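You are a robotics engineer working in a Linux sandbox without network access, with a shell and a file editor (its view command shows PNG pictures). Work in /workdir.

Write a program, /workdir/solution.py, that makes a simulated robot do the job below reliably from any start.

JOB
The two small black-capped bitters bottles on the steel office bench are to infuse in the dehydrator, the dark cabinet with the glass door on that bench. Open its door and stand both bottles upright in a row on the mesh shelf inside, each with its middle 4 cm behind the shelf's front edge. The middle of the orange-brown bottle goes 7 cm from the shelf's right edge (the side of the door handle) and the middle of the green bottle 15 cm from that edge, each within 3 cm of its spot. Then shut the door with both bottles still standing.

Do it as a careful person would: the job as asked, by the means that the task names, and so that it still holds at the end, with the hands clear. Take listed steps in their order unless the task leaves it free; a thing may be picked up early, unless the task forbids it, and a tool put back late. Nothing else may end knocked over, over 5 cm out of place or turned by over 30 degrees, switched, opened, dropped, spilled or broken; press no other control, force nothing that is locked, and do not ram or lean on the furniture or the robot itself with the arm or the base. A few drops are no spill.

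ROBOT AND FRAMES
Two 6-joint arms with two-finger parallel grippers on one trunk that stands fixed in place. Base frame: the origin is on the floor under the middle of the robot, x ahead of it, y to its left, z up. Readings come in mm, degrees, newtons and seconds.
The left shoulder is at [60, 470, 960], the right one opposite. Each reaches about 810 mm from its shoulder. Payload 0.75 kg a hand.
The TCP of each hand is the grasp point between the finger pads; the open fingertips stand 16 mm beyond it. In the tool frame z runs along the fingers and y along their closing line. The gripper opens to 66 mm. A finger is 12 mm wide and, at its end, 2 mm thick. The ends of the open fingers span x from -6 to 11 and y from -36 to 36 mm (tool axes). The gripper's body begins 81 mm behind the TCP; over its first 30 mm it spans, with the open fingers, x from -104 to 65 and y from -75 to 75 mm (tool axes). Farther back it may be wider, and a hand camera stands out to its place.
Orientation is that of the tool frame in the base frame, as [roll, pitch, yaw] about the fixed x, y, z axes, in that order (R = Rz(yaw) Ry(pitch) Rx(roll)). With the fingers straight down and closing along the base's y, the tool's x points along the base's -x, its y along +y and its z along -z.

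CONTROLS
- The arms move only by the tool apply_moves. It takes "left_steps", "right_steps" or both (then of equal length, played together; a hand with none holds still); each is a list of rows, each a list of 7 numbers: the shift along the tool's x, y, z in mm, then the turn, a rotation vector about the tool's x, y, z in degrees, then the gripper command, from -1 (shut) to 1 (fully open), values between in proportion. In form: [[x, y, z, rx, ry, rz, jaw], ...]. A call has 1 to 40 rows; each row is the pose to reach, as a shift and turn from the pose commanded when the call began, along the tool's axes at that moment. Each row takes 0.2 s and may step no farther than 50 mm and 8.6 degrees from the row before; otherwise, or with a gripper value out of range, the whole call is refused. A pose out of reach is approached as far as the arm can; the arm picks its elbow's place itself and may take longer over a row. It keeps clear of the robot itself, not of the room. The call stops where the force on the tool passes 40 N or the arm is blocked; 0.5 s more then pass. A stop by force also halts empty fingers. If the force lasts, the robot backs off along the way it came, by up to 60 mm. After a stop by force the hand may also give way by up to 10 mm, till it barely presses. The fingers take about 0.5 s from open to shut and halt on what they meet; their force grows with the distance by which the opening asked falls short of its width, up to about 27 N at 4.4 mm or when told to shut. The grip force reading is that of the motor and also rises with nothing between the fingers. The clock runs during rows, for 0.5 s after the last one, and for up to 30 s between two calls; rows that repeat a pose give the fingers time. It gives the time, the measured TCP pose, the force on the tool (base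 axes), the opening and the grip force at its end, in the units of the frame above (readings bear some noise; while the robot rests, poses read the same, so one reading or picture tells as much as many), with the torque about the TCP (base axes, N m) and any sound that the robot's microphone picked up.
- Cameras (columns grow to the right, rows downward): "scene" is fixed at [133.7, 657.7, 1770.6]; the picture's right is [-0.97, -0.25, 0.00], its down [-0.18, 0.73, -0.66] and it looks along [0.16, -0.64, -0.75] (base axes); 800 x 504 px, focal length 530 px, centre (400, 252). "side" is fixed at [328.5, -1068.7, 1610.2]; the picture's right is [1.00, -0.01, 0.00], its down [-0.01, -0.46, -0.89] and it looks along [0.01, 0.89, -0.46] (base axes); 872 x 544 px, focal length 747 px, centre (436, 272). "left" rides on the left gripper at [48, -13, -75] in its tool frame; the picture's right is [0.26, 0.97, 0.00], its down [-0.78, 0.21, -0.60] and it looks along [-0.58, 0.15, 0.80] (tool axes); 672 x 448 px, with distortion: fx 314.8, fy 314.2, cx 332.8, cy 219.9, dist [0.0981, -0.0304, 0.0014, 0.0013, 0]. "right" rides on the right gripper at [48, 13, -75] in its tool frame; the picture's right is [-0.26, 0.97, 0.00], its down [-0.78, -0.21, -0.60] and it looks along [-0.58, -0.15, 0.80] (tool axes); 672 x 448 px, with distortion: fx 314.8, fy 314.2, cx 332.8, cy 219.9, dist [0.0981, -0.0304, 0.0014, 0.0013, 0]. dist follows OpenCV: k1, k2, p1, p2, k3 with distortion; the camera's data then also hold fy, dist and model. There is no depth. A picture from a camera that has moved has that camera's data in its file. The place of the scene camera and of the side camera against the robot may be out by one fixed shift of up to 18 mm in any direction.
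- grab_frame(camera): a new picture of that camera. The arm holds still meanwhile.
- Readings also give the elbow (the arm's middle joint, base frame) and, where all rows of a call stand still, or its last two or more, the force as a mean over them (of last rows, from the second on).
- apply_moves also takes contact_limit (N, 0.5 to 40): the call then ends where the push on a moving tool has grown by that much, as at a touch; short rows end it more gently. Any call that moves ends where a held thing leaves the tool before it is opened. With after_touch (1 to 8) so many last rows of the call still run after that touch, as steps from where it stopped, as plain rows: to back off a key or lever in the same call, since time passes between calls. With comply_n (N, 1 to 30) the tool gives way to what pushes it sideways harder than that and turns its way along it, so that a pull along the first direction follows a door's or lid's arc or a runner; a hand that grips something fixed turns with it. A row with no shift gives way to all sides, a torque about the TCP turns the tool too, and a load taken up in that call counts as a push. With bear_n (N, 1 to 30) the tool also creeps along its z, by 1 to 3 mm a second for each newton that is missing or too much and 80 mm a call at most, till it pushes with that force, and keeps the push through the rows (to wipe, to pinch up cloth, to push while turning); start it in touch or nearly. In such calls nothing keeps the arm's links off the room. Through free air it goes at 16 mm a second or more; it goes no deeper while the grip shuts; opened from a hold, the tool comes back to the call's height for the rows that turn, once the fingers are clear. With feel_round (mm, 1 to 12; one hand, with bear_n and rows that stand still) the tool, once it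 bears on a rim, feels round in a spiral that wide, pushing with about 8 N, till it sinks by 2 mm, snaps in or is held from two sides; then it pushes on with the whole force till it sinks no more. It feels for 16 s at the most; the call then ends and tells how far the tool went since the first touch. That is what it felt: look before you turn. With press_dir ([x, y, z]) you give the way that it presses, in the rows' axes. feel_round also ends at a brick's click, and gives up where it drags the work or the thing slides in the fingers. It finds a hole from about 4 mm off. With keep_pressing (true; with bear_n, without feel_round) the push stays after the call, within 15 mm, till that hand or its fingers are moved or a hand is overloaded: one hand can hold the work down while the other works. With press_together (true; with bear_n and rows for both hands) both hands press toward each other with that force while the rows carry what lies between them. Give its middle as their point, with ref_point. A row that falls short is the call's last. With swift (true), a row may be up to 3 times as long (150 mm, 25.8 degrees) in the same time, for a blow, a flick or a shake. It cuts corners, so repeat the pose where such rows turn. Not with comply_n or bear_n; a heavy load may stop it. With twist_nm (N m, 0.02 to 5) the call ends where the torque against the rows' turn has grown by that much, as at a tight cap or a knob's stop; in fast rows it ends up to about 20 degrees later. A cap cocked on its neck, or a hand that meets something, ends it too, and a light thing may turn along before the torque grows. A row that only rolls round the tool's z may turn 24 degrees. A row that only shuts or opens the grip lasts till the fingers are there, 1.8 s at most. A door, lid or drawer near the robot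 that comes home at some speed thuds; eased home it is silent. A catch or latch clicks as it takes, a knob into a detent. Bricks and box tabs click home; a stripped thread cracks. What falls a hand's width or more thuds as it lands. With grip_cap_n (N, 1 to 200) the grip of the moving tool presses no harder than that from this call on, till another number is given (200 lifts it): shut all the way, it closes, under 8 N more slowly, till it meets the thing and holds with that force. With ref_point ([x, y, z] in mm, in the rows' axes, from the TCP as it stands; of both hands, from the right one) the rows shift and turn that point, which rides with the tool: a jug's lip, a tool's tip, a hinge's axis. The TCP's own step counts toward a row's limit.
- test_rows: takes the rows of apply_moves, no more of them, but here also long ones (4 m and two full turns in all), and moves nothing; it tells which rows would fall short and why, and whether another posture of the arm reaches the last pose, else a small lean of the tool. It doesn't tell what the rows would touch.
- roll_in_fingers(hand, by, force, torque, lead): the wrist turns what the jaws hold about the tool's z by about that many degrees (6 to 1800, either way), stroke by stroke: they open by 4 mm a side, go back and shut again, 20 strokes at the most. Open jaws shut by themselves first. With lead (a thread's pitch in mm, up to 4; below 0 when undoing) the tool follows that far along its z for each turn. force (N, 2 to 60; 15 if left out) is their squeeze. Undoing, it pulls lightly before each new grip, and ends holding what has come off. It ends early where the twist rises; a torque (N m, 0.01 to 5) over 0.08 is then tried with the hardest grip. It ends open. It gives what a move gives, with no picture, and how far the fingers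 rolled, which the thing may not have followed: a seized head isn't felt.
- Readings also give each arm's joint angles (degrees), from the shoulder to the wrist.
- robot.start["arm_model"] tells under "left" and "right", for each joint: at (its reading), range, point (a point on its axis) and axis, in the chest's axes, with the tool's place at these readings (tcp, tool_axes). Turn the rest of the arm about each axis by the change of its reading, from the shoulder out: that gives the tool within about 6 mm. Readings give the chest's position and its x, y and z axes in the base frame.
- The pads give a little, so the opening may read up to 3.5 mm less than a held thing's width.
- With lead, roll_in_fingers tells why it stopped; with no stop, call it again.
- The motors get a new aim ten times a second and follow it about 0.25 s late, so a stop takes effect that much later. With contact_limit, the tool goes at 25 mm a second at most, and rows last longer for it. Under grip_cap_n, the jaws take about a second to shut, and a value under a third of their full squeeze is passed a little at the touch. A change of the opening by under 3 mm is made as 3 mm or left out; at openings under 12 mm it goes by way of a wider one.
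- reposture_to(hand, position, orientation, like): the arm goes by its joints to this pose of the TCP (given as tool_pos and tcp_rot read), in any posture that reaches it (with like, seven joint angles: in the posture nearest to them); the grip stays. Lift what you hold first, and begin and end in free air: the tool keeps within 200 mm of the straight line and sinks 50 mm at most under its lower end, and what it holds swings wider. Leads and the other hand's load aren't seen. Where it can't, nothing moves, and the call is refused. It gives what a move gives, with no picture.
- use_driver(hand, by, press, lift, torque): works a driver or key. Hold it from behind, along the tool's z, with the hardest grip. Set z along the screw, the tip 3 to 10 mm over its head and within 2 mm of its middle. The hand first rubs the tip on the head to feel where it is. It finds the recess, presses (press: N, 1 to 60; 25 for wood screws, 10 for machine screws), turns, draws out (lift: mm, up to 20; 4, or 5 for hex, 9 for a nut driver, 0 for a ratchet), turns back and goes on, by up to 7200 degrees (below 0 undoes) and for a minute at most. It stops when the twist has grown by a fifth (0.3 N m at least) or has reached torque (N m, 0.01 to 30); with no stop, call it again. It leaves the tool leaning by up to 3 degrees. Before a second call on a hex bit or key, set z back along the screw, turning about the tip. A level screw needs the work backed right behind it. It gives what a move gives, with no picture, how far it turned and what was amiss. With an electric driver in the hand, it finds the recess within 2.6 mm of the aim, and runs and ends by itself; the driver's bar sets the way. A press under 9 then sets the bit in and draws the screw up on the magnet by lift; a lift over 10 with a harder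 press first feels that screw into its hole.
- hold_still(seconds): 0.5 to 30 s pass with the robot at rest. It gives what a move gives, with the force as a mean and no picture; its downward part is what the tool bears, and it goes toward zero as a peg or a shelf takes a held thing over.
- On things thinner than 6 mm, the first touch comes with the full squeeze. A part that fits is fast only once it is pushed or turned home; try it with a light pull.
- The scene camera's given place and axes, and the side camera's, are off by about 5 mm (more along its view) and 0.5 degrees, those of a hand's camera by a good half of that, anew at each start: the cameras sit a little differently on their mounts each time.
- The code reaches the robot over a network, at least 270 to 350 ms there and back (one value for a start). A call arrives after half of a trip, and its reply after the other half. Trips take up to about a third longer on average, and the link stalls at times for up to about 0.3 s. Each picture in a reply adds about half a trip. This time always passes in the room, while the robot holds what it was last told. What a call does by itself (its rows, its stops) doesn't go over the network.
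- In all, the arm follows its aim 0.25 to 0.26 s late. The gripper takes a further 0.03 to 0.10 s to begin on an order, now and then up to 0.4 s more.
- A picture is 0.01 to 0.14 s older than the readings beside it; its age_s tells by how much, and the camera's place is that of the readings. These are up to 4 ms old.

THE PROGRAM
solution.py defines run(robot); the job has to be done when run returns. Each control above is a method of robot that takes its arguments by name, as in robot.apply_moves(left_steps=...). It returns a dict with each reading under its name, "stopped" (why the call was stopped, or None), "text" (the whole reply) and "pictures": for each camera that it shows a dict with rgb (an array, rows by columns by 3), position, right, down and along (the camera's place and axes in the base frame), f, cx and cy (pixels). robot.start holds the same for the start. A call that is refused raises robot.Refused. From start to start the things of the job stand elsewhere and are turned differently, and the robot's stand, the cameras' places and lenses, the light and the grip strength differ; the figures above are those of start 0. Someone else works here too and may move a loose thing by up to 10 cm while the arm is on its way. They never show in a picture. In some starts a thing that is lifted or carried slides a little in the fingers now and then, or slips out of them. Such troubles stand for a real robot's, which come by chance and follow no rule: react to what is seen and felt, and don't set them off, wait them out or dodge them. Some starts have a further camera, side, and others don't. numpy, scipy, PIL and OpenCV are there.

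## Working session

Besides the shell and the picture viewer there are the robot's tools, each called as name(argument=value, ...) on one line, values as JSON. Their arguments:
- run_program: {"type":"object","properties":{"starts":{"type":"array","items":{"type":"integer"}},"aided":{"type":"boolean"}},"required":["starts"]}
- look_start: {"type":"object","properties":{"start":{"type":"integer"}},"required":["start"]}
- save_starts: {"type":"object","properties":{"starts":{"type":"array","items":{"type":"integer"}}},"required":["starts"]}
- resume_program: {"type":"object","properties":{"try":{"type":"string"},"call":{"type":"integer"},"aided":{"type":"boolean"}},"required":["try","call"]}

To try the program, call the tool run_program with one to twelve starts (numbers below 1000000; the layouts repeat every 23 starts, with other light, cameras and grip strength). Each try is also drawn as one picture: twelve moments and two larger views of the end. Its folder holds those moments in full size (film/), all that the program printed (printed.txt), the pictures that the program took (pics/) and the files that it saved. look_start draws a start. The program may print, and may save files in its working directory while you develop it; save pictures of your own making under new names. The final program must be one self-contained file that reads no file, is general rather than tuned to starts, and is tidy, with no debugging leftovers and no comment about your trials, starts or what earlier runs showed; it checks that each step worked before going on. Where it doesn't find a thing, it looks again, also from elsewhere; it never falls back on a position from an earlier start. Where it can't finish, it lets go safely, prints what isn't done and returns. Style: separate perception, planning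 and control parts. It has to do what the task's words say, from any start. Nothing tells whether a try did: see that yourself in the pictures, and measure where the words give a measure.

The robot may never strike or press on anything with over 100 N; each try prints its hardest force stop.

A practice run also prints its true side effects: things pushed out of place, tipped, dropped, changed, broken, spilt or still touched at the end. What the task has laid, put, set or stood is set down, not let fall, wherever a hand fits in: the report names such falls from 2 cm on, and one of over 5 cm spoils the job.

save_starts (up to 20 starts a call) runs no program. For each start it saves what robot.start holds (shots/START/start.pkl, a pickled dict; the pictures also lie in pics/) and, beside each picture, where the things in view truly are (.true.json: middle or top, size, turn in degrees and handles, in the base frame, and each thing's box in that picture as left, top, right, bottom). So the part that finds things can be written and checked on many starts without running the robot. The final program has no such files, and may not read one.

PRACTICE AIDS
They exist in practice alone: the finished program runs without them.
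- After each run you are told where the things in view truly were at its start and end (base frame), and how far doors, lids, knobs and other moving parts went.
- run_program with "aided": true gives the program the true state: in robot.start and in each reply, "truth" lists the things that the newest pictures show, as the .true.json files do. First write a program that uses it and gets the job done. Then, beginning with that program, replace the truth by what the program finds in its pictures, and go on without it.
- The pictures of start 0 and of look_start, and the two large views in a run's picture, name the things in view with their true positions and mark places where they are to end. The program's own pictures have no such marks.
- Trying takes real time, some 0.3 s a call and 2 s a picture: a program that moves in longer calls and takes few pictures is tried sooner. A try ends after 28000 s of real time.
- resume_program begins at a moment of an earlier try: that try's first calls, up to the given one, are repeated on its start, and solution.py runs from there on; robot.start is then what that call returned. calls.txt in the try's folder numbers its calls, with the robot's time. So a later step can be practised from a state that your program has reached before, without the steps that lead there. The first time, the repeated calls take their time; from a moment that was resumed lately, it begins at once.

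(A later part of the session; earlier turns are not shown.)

run_program(starts=[4013,4014,4016,4017,4018,4019,4020,4021,4022,4023,4024,4031])

```text
start 4013: the program ran to its end; ended at 343 s after 163 calls; force stops 0; side effects: none; picture: runs/016_start4013/film.png
truly, at the start (base frame, mm): dehydrator door middle [489.0, -52.0, 1034.0], turned to 0.0 degrees (shut 0.0, open 105.0); orange bitters bottle middle [327.0, -262.0, 972.0], turned 3.0 degrees; celery bitters bottle middle [416.0, -251.0, 972.0], turned -87.0 degrees; dehydrator dry key middle [481.0, -150.0, 1195.0], slid to -0.0 (shut 0.0, open 4.0); tip cup middle [407.0, 444.0, 935.0], turned 170.0 degrees; one-unit coin middle [393.0, 436.0, 905.0], turned -46.0 degrees; two-unit coin middle [407.0, 460.0, 905.0], turned -137.0 degrees; fifty-cent coin middle [421.0, 436.0, 905.0], turned 63.0 degrees; orange slice middle [400.0, 600.0, 903.0], turned 90.0 degrees; coin counter switch middle [523.0, 300.0, 985.0], turned to -0.0 degrees (shut 0.0, open 44.0); orange slice middle [397.0, -20.0, 903.0], turned -114.0 degrees; date label printer print key middle [637.0, 680.0, 1014.0], slid to -0.0 (shut 0.0, open 4.0)
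truly, at the end (base frame, mm): dehydrator door middle [489.0, -52.0, 1034.0], turned to 0.0 degrees (shut 0.0, open 105.0); orange bitters bottle middle [559.0, -137.0, 1036.0], turned 4.0 degrees; celery bitters bottle middle [559.0, -49.0, 1036.0], turned -85.0 degrees; tip cup middle [407.0, 444.0, 935.0], turned 170.0 degrees; one-unit coin middle [393.0, 436.0, 905.0], turned -46.0 degrees; two-unit coin middle [407.0, 460.0, 905.0], turned -137.0 degrees; dehydrator dry key middle [481.0, -150.0, 1195.0], slid to -0.0 (shut 0.0, open 4.0); fifty-cent coin middle [421.0, 436.0, 905.0], turned 63.0 degrees; orange slice middle [400.0, 600.0, 903.0], turned 90.0 degrees; orange slice middle [397.0, -20.0, 903.0], turned -114.0 degrees; coin counter switch middle [523.0, 300.0, 985.0], turned to -0.0 degrees (shut 0.0, open 44.0); date label printer print key middle [637.0, 680.0, 1014.0], slid to -0.0 (shut 0.0, open 4.0)
truly, parts that move: dehydrator door turns from 0 (shut) to 105 (open) degrees: 0 at the start, 0 to 69.6 on the way, 0 at the end; dehydrator dry key slides from 0 (shut) to 4 (open) mm: -0 at the start, -0 to -0 on the way, -0 at the end; coin counter switch turns from 0 (shut) to 44 (open) degrees: -0 at the start, -0 to -0 on the way, -0 at the end; date label printer print key slides from 0 (shut) to 4 (open) mm: -0 at the start, -0 to -0 on the way, -0 at the end; dehydrator fan turns from 0 (shut) to 360 (open) degrees: 0 at the start, 0 to 0 on the way, 0 at the end; dehydrator tray slides from 0 (shut) to 220 (open) mm: 0 at the start, 0 to 0 on the way, 0 at the end
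Setback: the orange bottle has slid in the fingers.
Setback: the green bottle has slid in the fingers.
Done: both bottles stand on their spots and the door is shut.

start 4014: the program ran to its end; ended at 233 s after 110 calls; force stops 0; side effects: none; picture: runs/016_start4014/film.png
truly, at the start (base frame, mm): dehydrator door middle [489.0, -53.0, 1034.0], turned to 0.0 degrees (shut 0.0, open 105.0); orange bitters bottle middle [340.0, -276.0, 972.0], turned 90.0 degrees; celery bitters bottle middle [469.0, -291.0, 972.0], turned 85.0 degrees; dehydrator dry key middle [481.0, -150.0, 1195.0], slid to -0.0 (shut 0.0, open 4.0); tip cup middle [407.0, 414.0, 935.0], turned 170.0 degrees; one-unit coin middle [393.0, 406.0, 905.0], turned -46.0 degrees; two-unit coin middle [407.0, 430.0, 905.0], turned -137.0 degrees; fifty-cent coin middle [421.0, 406.0, 905.0], turned 63.0 degrees; orange slice middle [400.0, 600.0, 903.0], turned 90.0 degrees; coin counter switch middle [524.0, 300.0, 985.0], turned to -0.0 degrees (shut 0.0, open 44.0); orange slice middle [397.0, -20.0, 903.0], turned -114.0 degrees; date label printer print key middle [637.0, 680.0, 1014.0], slid to -0.0 (shut 0.0, open 4.0)
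truly, at the end (base frame, mm): dehydrator door middle [489.0, -53.0, 1034.0], turned to 0.0 degrees (shut 0.0, open 105.0); orange bitters bottle middle [559.0, -138.0, 1036.0], turned 90.0 degrees; celery bitters bottle middle [560.0, -48.0, 1036.0], turned 93.0 degrees; tip cup middle [407.0, 414.0, 935.0], turned 170.0 degrees; one-unit coin middle [393.0, 406.0, 905.0], turned -46.0 degrees; two-unit coin middle [407.0, 430.0, 905.0], turned -137.0 degrees; dehydrator dry key middle [481.0, -150.0, 1195.0], slid to -0.0 (shut 0.0, open 4.0); fifty-cent coin middle [421.0, 406.0, 905.0], turned 63.0 degrees; orange slice middle [400.0, 600.0, 903.0], turned 90.0 degrees; orange slice middle [397.0, -20.0, 903.0], turned -114.0 degrees; coin counter switch middle [524.0, 300.0, 985.0], turned to -0.0 degrees (shut 0.0, open 44.0); date label printer print key middle [637.0, 680.0, 1014.0], slid to -0.0 (shut 0.0, open 4.0)
truly, parts that move: dehydrator door turns from 0 (shut) to 105 (open) degrees: 0 at the start, 0 to 69.6 on the way, 0 at the end; dehydrator dry key slides from 0 (shut) to 4 (open) mm: -0 at the start, -0 to -0 on the way, -0 at the end; coin counter switch turns from 0 (shut) to 44 (open) degrees: -0 at the start, -0 to -0 on the way, -0 at the end; date label printer print key slides from 0 (shut) to 4 (open) mm: -0 at the start, -0 to -0 on the way, -0 at the end; dehydrator fan turns from 0 (shut) to 360 (open) degrees: 0 at the start, 0 to 0 on the way, 0 at the end; dehydrator tray slides from 0 (shut) to 220 (open) mm: 0 at the start, 0 to 0.1 on the way, 0.1 at the end
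Done: both bottles stand on their spots and the door is shut.

start 4016: the program ran to its end; ended at 323 s after 153 calls; force stops 0; side effects: none; picture: runs/016_start4016/film.png
truly, at the start (base frame, mm): dehydrator door middle [539.0, -3.0, 1034.0], turned to 0.0 degrees (shut 0.0, open 105.0); orange bitters bottle middle [374.0, -174.0, 972.0], turned 94.0 degrees; celery bitters bottle middle [480.0, -198.0, 972.0], turned 90.0 degrees; dehydrator dry key middle [531.0, -100.0, 1195.0], slid to -0.0 (shut 0.0, open 4.0); orange slice middle [447.0, 30.0, 903.0], turned -114.0 degrees; coin counter switch middle [574.0, 350.0, 985.0], turned to -0.0 degrees (shut 0.0, open 44.0)
truly, at the end (base frame, mm): dehydrator door middle [539.0, -3.0, 1034.0], turned to -0.0 degrees (shut 0.0, open 105.0); orange bitters bottle middle [609.0, -90.0, 1036.0], turned 95.0 degrees; drying mesh top [677.0, 0.0, 963.0], turned -90.0 degrees; celery bitters bottle middle [610.0, -1.0, 1036.0], turned 97.0 degrees; dehydrator dry key middle [531.0, -100.0, 1195.0], slid to -0.0 (shut 0.0, open 4.0); tip cup middle [457.0, 497.0, 935.0], turned 170.0 degrees; orange slice middle [447.0, 30.0, 903.0], turned -114.0 degrees; orange slice middle [450.0, 650.0, 903.0], turned 90.0 degrees
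truly, parts that move: dehydrator door turns from 0 (shut) to 105 (open) degrees: 0 at the start, 0 to 63.9 on the way, -0 at the end; dehydrator dry key slides from 0 (shut) to 4 (open) mm: -0 at the start, -0 to -0 on the way, -0 at the end; coin counter switch turns from 0 (shut) to 44 (open) degrees: -0 at the start, -0 to -0 on the way, -0 at the end; dehydrator tray slides from 0 (shut) to 220 (open) mm: 0 at the start, 0 to 0.1 on the way, 0.1 at the end; dehydrator fan turns from 0 (shut) to 360 (open) degrees: 0 at the start, 0 to 0 on the way, 0 at the end
Done: both bottles stand on their spots and the door is shut.

start 4017: the program ran to its end; ended at 266 s after 130 calls; force stops 0; side effects: none; picture: runs/016_start4017/film.png
truly, at the start (base frame, mm): dehydrator door middle [539.0, -53.0, 1034.0], turned to 0.0 degrees (shut 0.0, open 105.0); orange bitters bottle middle [396.0, -228.0, 972.0], turned -176.0 degrees; celery bitters bottle middle [483.0, -259.0, 972.0], turned -174.0 degrees; dehydrator dry key middle [531.0, -150.0, 1195.0], slid to -0.0 (shut 0.0, open 4.0); tip cup middle [457.0, 467.0, 935.0], turned 170.0 degrees; two-unit coin middle [457.0, 483.0, 905.0], turned -137.0 degrees; fifty-cent coin middle [471.0, 459.0, 905.0], turned 63.0 degrees; orange slice middle [450.0, 600.0, 903.0], turned 90.0 degrees; orange slice middle [447.0, -20.0, 903.0], turned -114.0 degrees; coin counter switch middle [574.0, 300.0, 985.0], turned to -0.0 degrees (shut 0.0, open 44.0)
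truly, at the end (base frame, mm): dehydrator door middle [539.0, -53.0, 1034.0], turned to 0.0 degrees (shut 0.0, open 105.0); orange bitters bottle middle [611.0, -137.0, 1036.0], turned -173.0 degrees; celery bitters bottle middle [611.0, -48.0, 1036.0], turned -172.0 degrees; tip cup middle [457.0, 467.0, 935.0], turned 170.0 degrees; dehydrator dry key middle [531.0, -150.0, 1195.0], slid to -0.0 (shut 0.0, open 4.0); two-unit coin middle [457.0, 483.0, 905.0], turned -137.0 degrees; fifty-cent coin middle [471.0, 459.0, 905.0], turned 63.0 degrees; orange slice middle [447.0, -20.0, 903.0], turned -114.0 degrees; orange slice middle [450.0, 600.0, 903.0], turned 90.0 degrees; coin counter switch middle [574.0, 300.0, 985.0], turned to -0.0 degrees (shut 0.0, open 44.0)
truly, parts that move: dehydrator door turns from 0 (shut) to 105 (open) degrees: 0 at the start, 0 to 69.9 on the way, 0 at the end; dehydrator dry key slides from 0 (shut) to 4 (open) mm: -0 at the start, -0 to -0 on the way, -0 at the end; coin counter switch turns from 0 (shut) to 44 (open) degrees: -0 at the start, -0 to -0 on the way, -0 at the end; dehydrator fan turns from 0 (shut) to 360 (open) degrees: 0 at the start, 0 to 0 on the way, 0 at the end; dehydrator tray slides from 0 (shut) to 220 (open) mm: 0 at the start, 0 to 0 on the way, 0 at the end
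Done: both bottles stand on their spots and the door is shut.

start 4018: the program ran to its end; ended at 301 s after 146 calls; force stops 0; side effects: none; picture: runs/016_start4018/film.png
truly, at the start (base frame, mm): dehydrator door middle [539.0, -3.0, 1034.0], turned to 0.0 degrees (shut 0.0, open 105.0); orange bitters bottle middle [379.0, -220.0, 972.0], turned 85.0 degrees; celery bitters bottle middle [473.0, -244.0, 972.0], turned 96.0 degrees; dehydrator dry key middle [531.0, -100.0, 1195.0], slid to -0.0 (shut 0.0, open 4.0); tip cup middle [457.0, 499.0, 935.0], turned 170.0 degrees; two-unit coin middle [457.0, 515.0, 905.0], turned -137.0 degrees; fifty-cent coin middle [471.0, 491.0, 905.0], turned 63.0 degrees; coin counter switch middle [574.0, 350.0, 985.0], turned to -0.0 degrees (shut 0.0, open 44.0); orange slice middle [450.0, 650.0, 903.0], turned 90.0 degrees; orange slice middle [447.0, 30.0, 903.0], turned -114.0 degrees
truly, at the end (base frame, mm): dehydrator door middle [539.0, -3.0, 1034.0], turned to -0.0 degrees (shut 0.0, open 105.0); dehydrator dry key middle [531.0, -100.0, 1195.0], slid to -0.0 (shut 0.0, open 4.0); tip cup middle [457.0, 499.0, 935.0], turned 170.0 degrees; two-unit coin middle [457.0, 515.0, 905.0], turned -137.0 degrees; fifty-cent coin middle [471.0, 491.0, 905.0], turned 63.0 degrees; orange slice middle [447.0, 30.0, 903.0], turned -114.0 degrees; orange slice middle [450.0, 650.0, 903.0], turned 90.0 degrees; coin counter switch middle [574.0, 350.0, 985.0], turned to -0.0 degrees (shut 0.0, open 44.0)
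truly, parts that move: dehydrator door turns from 0 (shut) to 105 (open) degrees: 0 at the start, 0 to 64.2 on the way, -0 at the end; dehydrator dry key slides from 0 (shut) to 4 (open) mm: -0 at the start, -0 to -0 on the way, -0 at the end; coin counter switch turns from 0 (shut) to 44 (open) degrees: -0 at the start, -0 to -0 on the way, -0 at the end; dehydrator tray slides from 0 (shut) to 220 (open) mm: 0 at the start, 0 to 0.1 on the way, 0.1 at the end
Setback: the green bottle has slid in the fingers.
Setback: the green bottle has slid in the fingers.
Done: both bottles stand on their spots and the door is shut.

start 4019: the program ran to its end; ended at 253 s after 117 calls; force stops 0; side effects: none; picture: runs/016_start4019/film.png
truly, at the start (base frame, mm): dehydrator door middle [539.0, -2.0, 1034.0], turned to 0.0 degrees (shut 0.0, open 105.0); orange bitters bottle middle [390.0, -218.0, 972.0], turned 90.0 degrees; celery bitters bottle middle [480.0, -223.0, 972.0], turned 90.0 degrees; dehydrator dry key middle [531.0, -100.0, 1195.0], slid to -0.0 (shut 0.0, open 4.0); orange slice middle [447.0, 30.0, 903.0], turned -114.0 degrees; coin counter switch middle [573.0, 350.0, 985.0], turned to -0.0 degrees (shut 0.0, open 44.0)
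truly, at the end (base frame, mm): dehydrator door middle [539.0, -2.0, 1034.0], turned to 0.0 degrees (shut 0.0, open 105.0); orange bitters bottle middle [610.0, -88.0, 1036.0], turned 90.0 degrees; celery bitters bottle middle [609.0, 1.0, 1036.0], turned 92.0 degrees; dehydrator dry key middle [531.0, -100.0, 1195.0], slid to -0.0 (shut 0.0, open 4.0); tip cup middle [457.0, 472.0, 935.0], turned 170.0 degrees; orange slice middle [447.0, 30.0, 903.0], turned -114.0 degrees; orange slice middle [450.0, 650.0, 903.0], turned 90.0 degrees; coin counter switch middle [573.0, 350.0, 985.0], turned to -0.0 degrees (shut 0.0, open 44.0)
truly, parts that move: dehydrator door turns from 0 (shut) to 105 (open) degrees: 0 at the start, 0 to 64.5 on the way, 0 at the end; dehydrator dry key slides from 0 (shut) to 4 (open) mm: -0 at the start, -0 to -0 on the way, -0 at the end; coin counter switch turns from 0 (shut) to 44 (open) degrees: -0 at the start, -0 to -0 on the way, -0 at the end; dehydrator tray slides from 0 (shut) to 220 (open) mm: 0 at the start, 0 to 0 on the way, 0 at the end
Done: both bottles stand on their spots and the door is shut.

start 4020: the program ran to its end; ended at 267 s after 117 calls; force stops 0; side effects: none; picture: runs/016_start4020/film.png
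truly, at the start (base frame, mm): dehydrator door middle [539.0, -103.0, 1034.0], turned to 0.0 degrees (shut 0.0, open 105.0); orange bitters bottle middle [390.0, -331.0, 972.0], turned 90.0 degrees; celery bitters bottle middle [504.0, -314.0, 972.0], turned 82.0 degrees; dehydrator dry key middle [531.0, -200.0, 1195.0], slid to -0.0 (shut 0.0, open 4.0); tip cup middle [457.0, 359.0, 935.0], turned 170.0 degrees; orange slice middle [450.0, 550.0, 903.0], turned 90.0 degrees; orange slice middle [447.0, -70.0, 903.0], turned -114.0 degrees; coin counter switch middle [574.0, 250.0, 985.0], turned to -0.0 degrees (shut 0.0, open 44.0); date label printer print key middle [687.0, 630.0, 1014.0], slid to -0.0 (shut 0.0, open 4.0)
truly, at the end (base frame, mm): dehydrator door middle [539.0, -103.0, 1034.0], turned to -0.0 degrees (shut 0.0, open 105.0); orange bitters bottle middle [609.0, -187.0, 1036.0], turned 92.0 degrees; celery bitters bottle middle [610.0, -97.0, 1036.0], turned 90.0 degrees; dehydrator dry key middle [531.0, -200.0, 1195.0], slid to -0.0 (shut 0.0, open 4.0); tip cup middle [457.0, 359.0, 935.0], turned 170.0 degrees; orange slice middle [450.0, 550.0, 903.0], turned 90.0 degrees; orange slice middle [447.0, -70.0, 903.0], turned -114.0 degrees; coin counter switch middle [574.0, 250.0, 985.0], turned to -0.0 degrees (shut 0.0, open 44.0); date label printer print key middle [687.0, 630.0, 1014.0], slid to -0.0 (shut 0.0, open 4.0)
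truly, parts that move: dehydrator door turns from 0 (shut) to 105 (open) degrees: 0 at the start, 0 to 69.3 on the way, -0 at the end; dehydrator dry key slides from 0 (shut) to 4 (open) mm: -0 at the start, -0 to -0 on the way, -0 at the end; coin counter switch turns from 0 (shut) to 44 (open) degrees: -0 at the start, -0 to -0 on the way, -0 at the end; date label printer print key slides from 0 (shut) to 4 (open) mm: -0 at the start, -0 to -0 on the way, -0 at the end; dehydrator tray slides from 0 (shut) to 220 (open) mm: 0 at the start, 0 to 0 on the way, 0 at the end; dehydrator fan turns from 0 (shut) to 360 (open) degrees: 0 at the start, 0 to 0 on the way, 0 at the end
Done: both bottles stand on their spots and the door is shut.

start 4021: the program ran to its end; ended at 270 s after 128 calls; force stops 0; side effects: none; picture: runs/016_start4021/film.png
truly, at the start (base frame, mm): dehydrator door middle [489.0, -53.0, 1034.0], turned to 0.0 degrees (shut 0.0, open 105.0); orange bitters bottle middle [340.0, -229.0, 972.0], turned 90.0 degrees; celery bitters bottle middle [437.0, -260.0, 972.0], turned -80.0 degrees; dehydrator dry key middle [481.0, -150.0, 1195.0], slid to -0.0 (shut 0.0, open 4.0); tip cup middle [407.0, 461.0, 935.0], turned 170.0 degrees; one-unit coin middle [393.0, 453.0, 905.0], turned -46.0 degrees; two-unit coin middle [407.0, 477.0, 905.0], turned -137.0 degrees; fifty-cent coin middle [421.0, 453.0, 905.0], turned 63.0 degrees; orange slice middle [400.0, 600.0, 903.0], turned 90.0 degrees; coin counter switch middle [524.0, 300.0, 985.0], turned to -0.0 degrees (shut 0.0, open 44.0); orange slice middle [397.0, -20.0, 903.0], turned -114.0 degrees; date label printer print key middle [637.0, 680.0, 1014.0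], slid to -0.0 (shut 0.0, open 4.0)
truly, at the end (base frame, mm): dehydrator door middle [489.0, -53.0, 1034.0], turned to -0.0 degrees (shut 0.0, open 105.0); orange bitters bottle middle [558.0, -137.0, 1036.0], turned 91.0 degrees; celery bitters bottle middle [561.0, -49.0, 1036.0], turned -78.0 degrees; tip cup middle [407.0, 461.0, 935.0], turned 170.0 degrees; one-unit coin middle [393.0, 453.0, 905.0], turned -46.0 degrees; two-unit coin middle [407.0, 477.0, 905.0], turned -137.0 degrees; dehydrator dry key middle [481.0, -150.0, 1195.0], slid to -0.0 (shut 0.0, open 4.0); fifty-cent coin middle [421.0, 453.0, 905.0], turned 63.0 degrees; orange slice middle [400.0, 600.0, 903.0], turned 90.0 degrees; orange slice middle [397.0, -20.0, 903.0], turned -114.0 degrees; coin counter switch middle [524.0, 300.0, 985.0], turned to -0.0 degrees (shut 0.0, open 44.0); date label printer print key middle [637.0, 680.0, 1014.0], slid to -0.0 (shut 0.0, open 4.0)
truly, parts that move: dehydrator door turns from 0 (shut) to 105 (open) degrees: 0 at the start, 0 to 70.1 on the way, -0 at the end; dehydrator dry key slides from 0 (shut) to 4 (open) mm: -0 at the start, -0 to -0 on the way, -0 at the end; coin counter switch turns from 0 (shut) to 44 (open) degrees: -0 at the start, -0 to -0 on the way, -0 at the end; date label printer print key slides from 0 (shut) to 4 (open) mm: -0 at the start, -0 to -0 on the way, -0 at the end; dehydrator tray slides from 0 (shut) to 220 (open) mm: 0 at the start, 0 to 0 on the way, 0 at the end
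Done: both bottles stand on their spots and the door is shut.

start 4022: the program ran to its end; ended at 237 s after 111 calls; force stops 0; side effects: none; picture: runs/016_start4022/film.png
truly, at the start (base frame, mm): dehydrator door middle [539.0, -3.0, 1034.0], turned to 0.0 degrees (shut 0.0, open 105.0); orange bitters bottle middle [390.0, -199.0, 972.0], turned 90.0 degrees; celery bitters bottle middle [482.0, -232.0, 972.0], turned 79.0 degrees; dehydrator dry key middle [531.0, -100.0, 1195.0], slid to -0.0 (shut 0.0, open 4.0); tip cup middle [457.0, 491.0, 935.0], turned 170.0 degrees; one-unit coin middle [443.0, 483.0, 905.0], turned -46.0 degrees; two-unit coin middle [457.0, 507.0, 905.0], turned -137.0 degrees; fifty-cent coin middle [471.0, 483.0, 905.0], turned 63.0 degrees; coin counter switch middle [574.0, 350.0, 985.0], turned to -0.0 degrees (shut 0.0, open 44.0); orange slice middle [450.0, 650.0, 903.0], turned 90.0 degrees; orange slice middle [447.0, 30.0, 903.0], turned -114.0 degrees
truly, at the end (base frame, mm): dehydrator door middle [539.0, -3.0, 1034.0], turned to 0.0 degrees (shut 0.0, open 105.0); orange bitters bottle middle [607.0, -87.0, 1036.0], turned 88.0 degrees; celery bitters bottle middle [611.0, 0.0, 1036.0], turned 83.0 degrees; dehydrator dry key middle [531.0, -100.0, 1195.0], slid to -0.0 (shut 0.0, open 4.0); tip cup middle [457.0, 491.0, 935.0], turned 170.0 degrees; one-unit coin middle [443.0, 483.0, 905.0], turned -46.0 degrees; two-unit coin middle [457.0, 507.0, 905.0], turned -137.0 degrees; fifty-cent coin middle [471.0, 483.0, 905.0], turned 63.0 degrees; orange slice middle [447.0, 30.0, 903.0], turned -114.0 degrees; coin counter switch middle [574.0, 350.0, 985.0], turned to -0.0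 degrees (shut 0.0, open 44.0); orange slice middle [450.0, 650.0, 903.0], turned 90.0 degrees
truly, parts that move: dehydrator door turns from 0 (shut) to 105 (open) degrees: 0 at the start, 0 to 65.3 on the way, 0 at the end; dehydrator dry key slides from 0 (shut) to 4 (open) mm: -0 at the start, -0 to -0 on the way, -0 at the end; coin counter switch turns from 0 (shut) to 44 (open) degrees: -0 at the start, -0 to -0 on the way, -0 at the end; dehydrator fan turns from 0 (shut) to 360 (open) degrees: 0 at the start, 0 to 0 on the way, 0 at the end; dehydrator tray slides from 0 (shut) to 220 (open) mm: 0 at the start, 0 to 0.1 on the way, 0.1 at the end
Done: both bottles stand on their spots and the door is shut.

start 4023: the program ran to its end; ended at 244 s after 119 calls; force stops 0; side effects: none; picture: runs/016_start4023/film.png
truly, at the start (base frame, mm): dehydrator door middle [489.0, -53.0, 1034.0], turned to 0.0 degrees (shut 0.0, open 105.0); orange bitters bottle middle [346.0, -275.0, 972.0], turned -1.0 degrees; celery bitters bottle middle [430.0, -261.0, 972.0], turned 90.0 degrees; tip cup middle [407.0, 434.0, 935.0], turned 170.0 degrees; one-unit coin middle [393.0, 426.0, 905.0], turned -46.0 degrees; two-unit coin middle [407.0, 450.0, 905.0], turned -137.0 degrees; fifty-cent coin middle [421.0, 426.0, 905.0], turned 63.0 degrees; orange slice middle [400.0, 600.0, 903.0], turned 90.0 degrees; coin counter switch middle [524.0, 300.0, 985.0], turned to -0.0 degrees (shut 0.0, open 44.0); orange slice middle [397.0, -20.0, 903.0], turned -114.0 degrees; date label printer print key middle [637.0, 680.0, 1014.0], slid to -0.0 (shut 0.0, open 4.0)
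truly, at the end (base frame, mm): dehydrator door middle [489.0, -53.0, 1034.0], turned to 0.0 degrees (shut 0.0, open 105.0); orange bitters bottle middle [560.0, -136.0, 1036.0], turned 1.0 degrees; drying mesh top [627.0, -50.0, 963.0], turned -90.0 degrees; celery bitters bottle middle [560.0, -49.0, 1036.0], turned 92.0 degrees; tip cup middle [407.0, 434.0, 935.0], turned 170.0 degrees; one-unit coin middle [393.0, 426.0, 905.0], turned -46.0 degrees; two-unit coin middle [407.0, 450.0, 905.0], turned -137.0 degrees; dehydrator dry key middle [481.0, -150.0, 1195.0], slid to -0.0 (shut 0.0, open 4.0); fifty-cent coin middle [421.0, 426.0, 905.0], turned 63.0 degrees; orange slice middle [400.0, 600.0, 903.0], turned 90.0 degrees; orange slice middle [397.0, -20.0, 903.0], turned -114.0 degrees; coin counter switch middle [524.0, 300.0, 985.0], turned to -0.0 degrees (shut 0.0, open 44.0); date label printer print key middle [637.0, 680.0, 1014.0], slid to -0.0 (shut 0.0, open 4.0)
truly, parts that move: dehydrator door turns from 0 (shut) to 105 (open) degrees: 0 at the start, 0 to 69 on the way, 0 at the end; coin counter switch turns from 0 (shut) to 44 (open) degrees: -0 at the start, -0 to -0 on the way, -0 at the end; date label printer print key slides from 0 (shut) to 4 (open) mm: -0 at the start, -0 to -0 on the way, -0 at the end; dehydrator tray slides from 0 (shut) to 220 (open) mm: 0 at the start, 0 to 0 on the way, 0 at the end; dehydrator dry key slides from 0 (shut) to 4 (open) mm: -0 at the start, -0 to -0 on the way, -0 at the end; dehydrator fan turns from 0 (shut) to 360 (open) degrees: 0 at the start, 0 to 0 on the way, 0 at the end
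Done: both bottles stand on their spots and the door is shut.

start 4024: the program ran to its end; ended at 282 s after 130 calls; force stops 0; side effects: none; picture: runs/016_start4024/film.png
truly, at the start (base frame, mm): dehydrator door middle [489.0, -53.0, 1034.0], turned to 0.0 degrees (shut 0.0, open 105.0); orange bitters bottle middle [340.0, -280.0, 972.0], turned 90.0 degrees; celery bitters bottle middle [430.0, -285.0, 972.0], turned 90.0 degrees; dehydrator dry key middle [481.0, -150.0, 1195.0], slid to -0.0 (shut 0.0, open 4.0); tip cup middle [407.0, 410.0, 935.0], turned 170.0 degrees; one-unit coin middle [393.0, 402.0, 905.0], turned -46.0 degrees; two-unit coin middle [407.0, 426.0, 905.0], turned -137.0 degrees; fifty-cent coin middle [421.0, 402.0, 905.0], turned 63.0 degrees; orange slice middle [400.0, 600.0, 903.0], turned 90.0 degrees; coin counter switch middle [524.0, 300.0, 985.0], turned to -0.0 degrees (shut 0.0, open 44.0); orange slice middle [397.0, -20.0, 903.0], turned -114.0 degrees; date label printer print key middle [637.0, 680.0, 1014.0], slid to -0.0 (shut 0.0, open 4.0)
truly, at the end (base frame, mm): dehydrator door middle [489.0, -53.0, 1034.0], turned to 0.0 degrees (shut 0.0, open 105.0); orange bitters bottle middle [559.0, -138.0, 1036.0], turned 92.0 degrees; celery bitters bottle middle [562.0, -49.0, 1036.0], turned 93.0 degrees; dehydrator dry key middle [481.0, -150.0, 1195.0], slid to -0.0 (shut 0.0, open 4.0); tip cup middle [407.0, 410.0, 935.0], turned 170.0 degrees; one-unit coin middle [393.0, 402.0, 905.0], turned -46.0 degrees; two-unit coin middle [407.0, 426.0, 905.0], turned -137.0 degrees; fifty-cent coin middle [421.0, 402.0, 905.0], turned 63.0 degrees; orange slice middle [397.0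, -20.0, 903.0], turned -114.0 degrees; orange slice middle [400.0, 600.0, 903.0], turned 90.0 degrees; coin counter switch middle [524.0, 300.0, 985.0], turned to -0.0 degrees (shut 0.0, open 44.0); date label printer print key middle [637.0, 680.0, 1014.0], slid to -0.0 (shut 0.0, open 4.0)
truly, parts that move: dehydrator door turns from 0 (shut) to 105 (open) degrees: 0 at the start, 0 to 69.1 on the way, 0 at the end; dehydrator dry key slides from 0 (shut) to 4 (open) mm: -0 at the start, -0 to -0 on the way, -0 at the end; coin counter switch turns from 0 (shut) to 44 (open) degrees: -0 at the start, -0 to -0 on the way, -0 at the end; date label printer print key slides from 0 (shut) to 4 (open) mm: -0 at the start, -0 to -0 on the way, -0 at the end; dehydrator tray slides from 0 (shut) to 220 (open) mm: 0 at the start, 0 to 0 on the way, -0 at the end; dehydrator fan turns from 0 (shut) to 360 (open) degrees: 0 at the start, 0 to 0 on the way, 0 at the end
Setback: the green bottle has slid in the fingers.
Done: both bottles stand on their spots and the door is shut.

start 4031: the program ran to its end; ended at 380 s after 182 calls; force stops 0; side effects: none; picture: runs/016_start4031/film.png
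truly, at the start (base frame, mm): dehydrator door middle [521.0, -171.0, 1034.0], turned to 0.0 degrees (shut 0.0, open 105.0); orange bitters bottle middle [283.0, -175.0, 972.0], turned 141.0 degrees; celery bitters bottle middle [357.0, -284.0, 972.0], turned -141.0 degrees; dehydrator dry key middle [446.0, -234.0, 1195.0], slid to -0.0 (shut 0.0, open 4.0); orange slice middle [479.0, -83.0, 903.0], turned -159.0 degrees; dehydrator tray middle [638.0, -285.0, 963.0], slid to 0.0 (shut 0.0, open 220.0)
truly, at the end (base frame, mm): dehydrator door middle [521.0, -171.0, 1034.0], turned to -0.0 degrees (shut 0.0, open 105.0); orange bitters bottle middle [509.0, -284.0, 1036.0], turned 112.0 degrees; celery bitters bottle middle [573.0, -219.0, 1036.0], turned -140.0 degrees; dehydrator dry key middle [446.0, -234.0, 1195.0], slid to -0.0 (shut 0.0, open 4.0); orange slice middle [479.0, -83.0, 903.0], turned -159.0 degrees
truly, parts that move: dehydrator door turns from 0 (shut) to 105 (open) degrees: 0 at the start, 0 to 64.6 on the way, -0 at the end; dehydrator dry key slides from 0 (shut) to 4 (open) mm: -0 at the start, -0 to -0 on the way, -0 at the end; dehydrator tray slides from 0 (shut) to 220 (open) mm: 0 at the start, 0 to 0 on the way, 0 at the end; coin counter switch turns from 0 (shut) to 44 (open) degrees: -0 at the start, -0 to -0 on the way, -0 at the end; dehydrator fan turns from 0 (shut) to 360 (open) degrees: 0 at the start, 0 to 0 on the way, 0 at the end
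Done: both bottles stand on their spots and the door is shut.
```

View /workdir/runs/016_start4018/film.png

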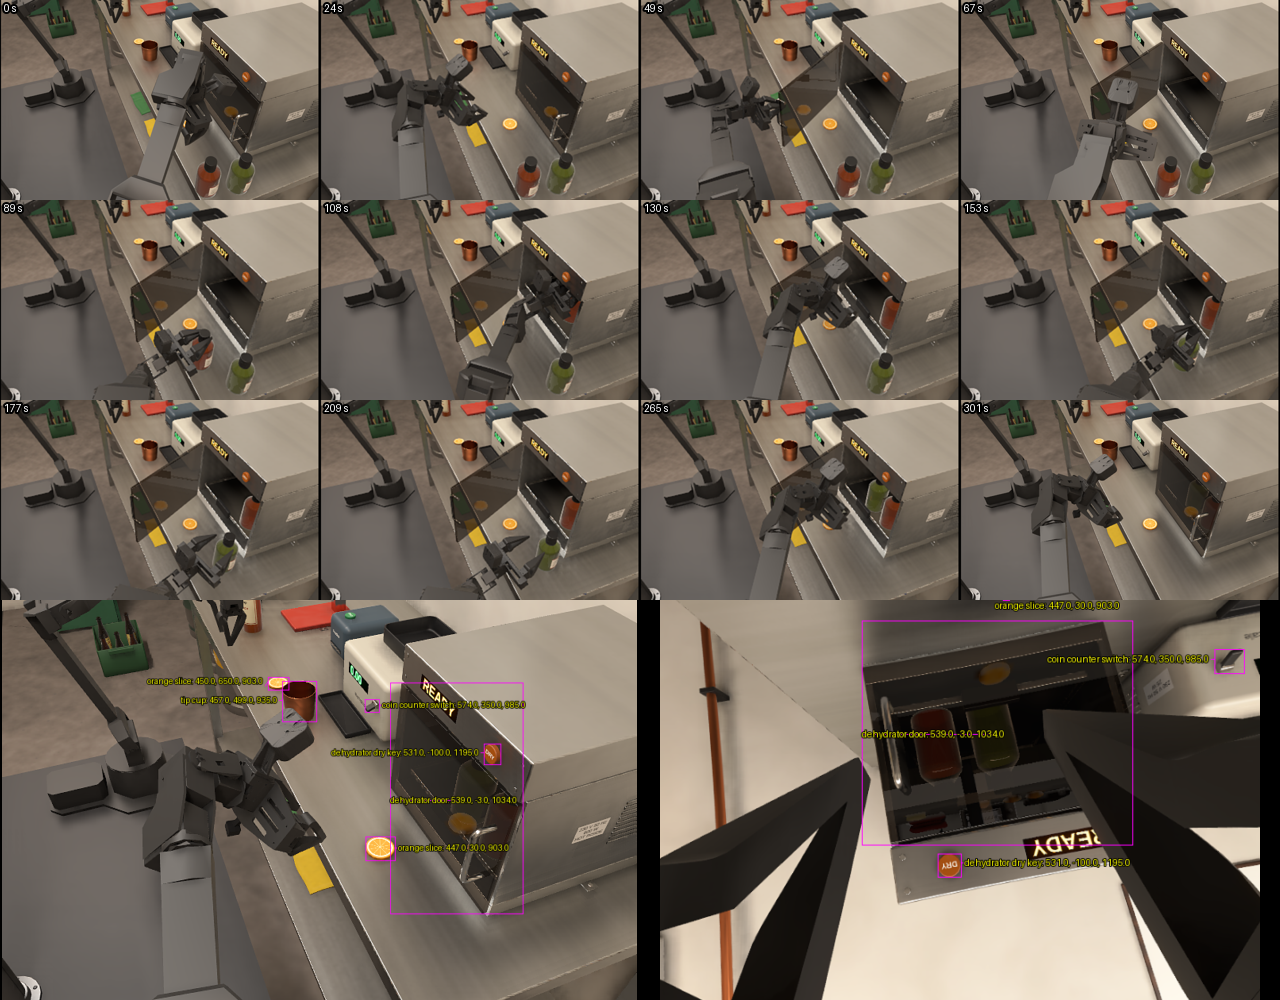

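```bash
cd /workdir && ls runs/016_start4018/pics | grep png | tail -8; N=$(ls runs/016_start4018/pics | grep right.png | tail -7 | cut -d_ -f1); python meas.py runs/016_start4018 539 -3 64.2 $N
python - <<'E'
import numpy as np
T={4002:(539,-53,609,-137,608,-50),4003:(489,-52,559,-139,559,-51),4004:(489,-53,559,-137,561,-50),4005:(539,-2,611,-84,612,2),
4006:(489,-53,559,-138,559,-52),4007:(539,-3,608,-87,612,1),4008:(521,-171,508,-284,574,-221),4009:(489,-53,559,-136,563,-50),
4010:(489,-53,559,-137,559,-48),4011:(539,-3,612,-88,613,0),4012:(489,-103,559,-188,558,-98),4015:(489,147,558,62,559,151),
4013:(489,-52,559,-137,559,-49),4014:(489,-53,559,-138,560,-48),4016:(539,-3,609,-90,610,-1),4017:(539,-53,611,-137,611,-48),
4019:(539,-2,610,-88,609,1),4020:(539,-103,609,-187,610,-97),4021:(489,-53,558,-137,561,-49),4022:(539,-3,607,-87,611,0),
4023:(489,-53,560,-136,560,-49),4024:(489,-53,559,-138,562,-49),4031:(521,-171,509,-284,573,-219)}
out=[]
for s,(dx,dy,ox,oy,gx,gy) in T.items():
    a=np.radians(-45 if s%23==6 else 0); R=np.array([[np.cos(a),-np.sin(a)],[np.sin(a),np.cos(a)]])
    e=[np.hypot(*(np.array(p)-[dx,dy]-R@g)) for p,g in (((ox,oy),(61,-77)),((gx,gy),(61,3)))]
    out+=e; print(s,np.round(e))
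print(min(out),max(out))
E
md5sum solution.py runs/016_start4031/solution.py runs/015_start4002/solution.py
```

```text
136_right.png
139_right.png
141_right.png
143_right.png
152_right.png
156_right.png
169_right.png
172_right.png
139 0 {}
141 0 {}
143 0 {}
152 67 {'orange': (array([602., -89.]), 9), 'green': (array([608.,   4.]), 9)}
156 84 {}
169 177 {}
172 174 {}
4002 [11.  8.]
4003 [13.  9.]
4004 [11. 11.]
4005 [12. 12.]
4006 [12.  9.]
4007 [11. 12.]
4008 [16. 12.]
4009 [11. 13.]
4010 [11.  9.]
4011 [14. 13.]
4012 [12.  8.]
4015 [11.  9.]
4013 [12.  9.]
4014 [12. 10.]
4016 [13. 10.]
4017 [13. 11.]
4019 [13.  9.]
4020 [11. 10.]
4021 [11. 11.]
4022 [10. 11.]
4023 [12. 10.]
4024 [12. 12.]
4031 [15. 10.]
8.0 15.511198773155861
fcdcc71b4fa2893e557b75c4cfc5ee17  solution.py
fcdcc71b4fa2893e557b75c4cfc5ee17  runs/016_start4031/solution.py
fcdcc71b4fa2893e557b75c4cfc5ee17  runs/015_start4002/solution.py
```

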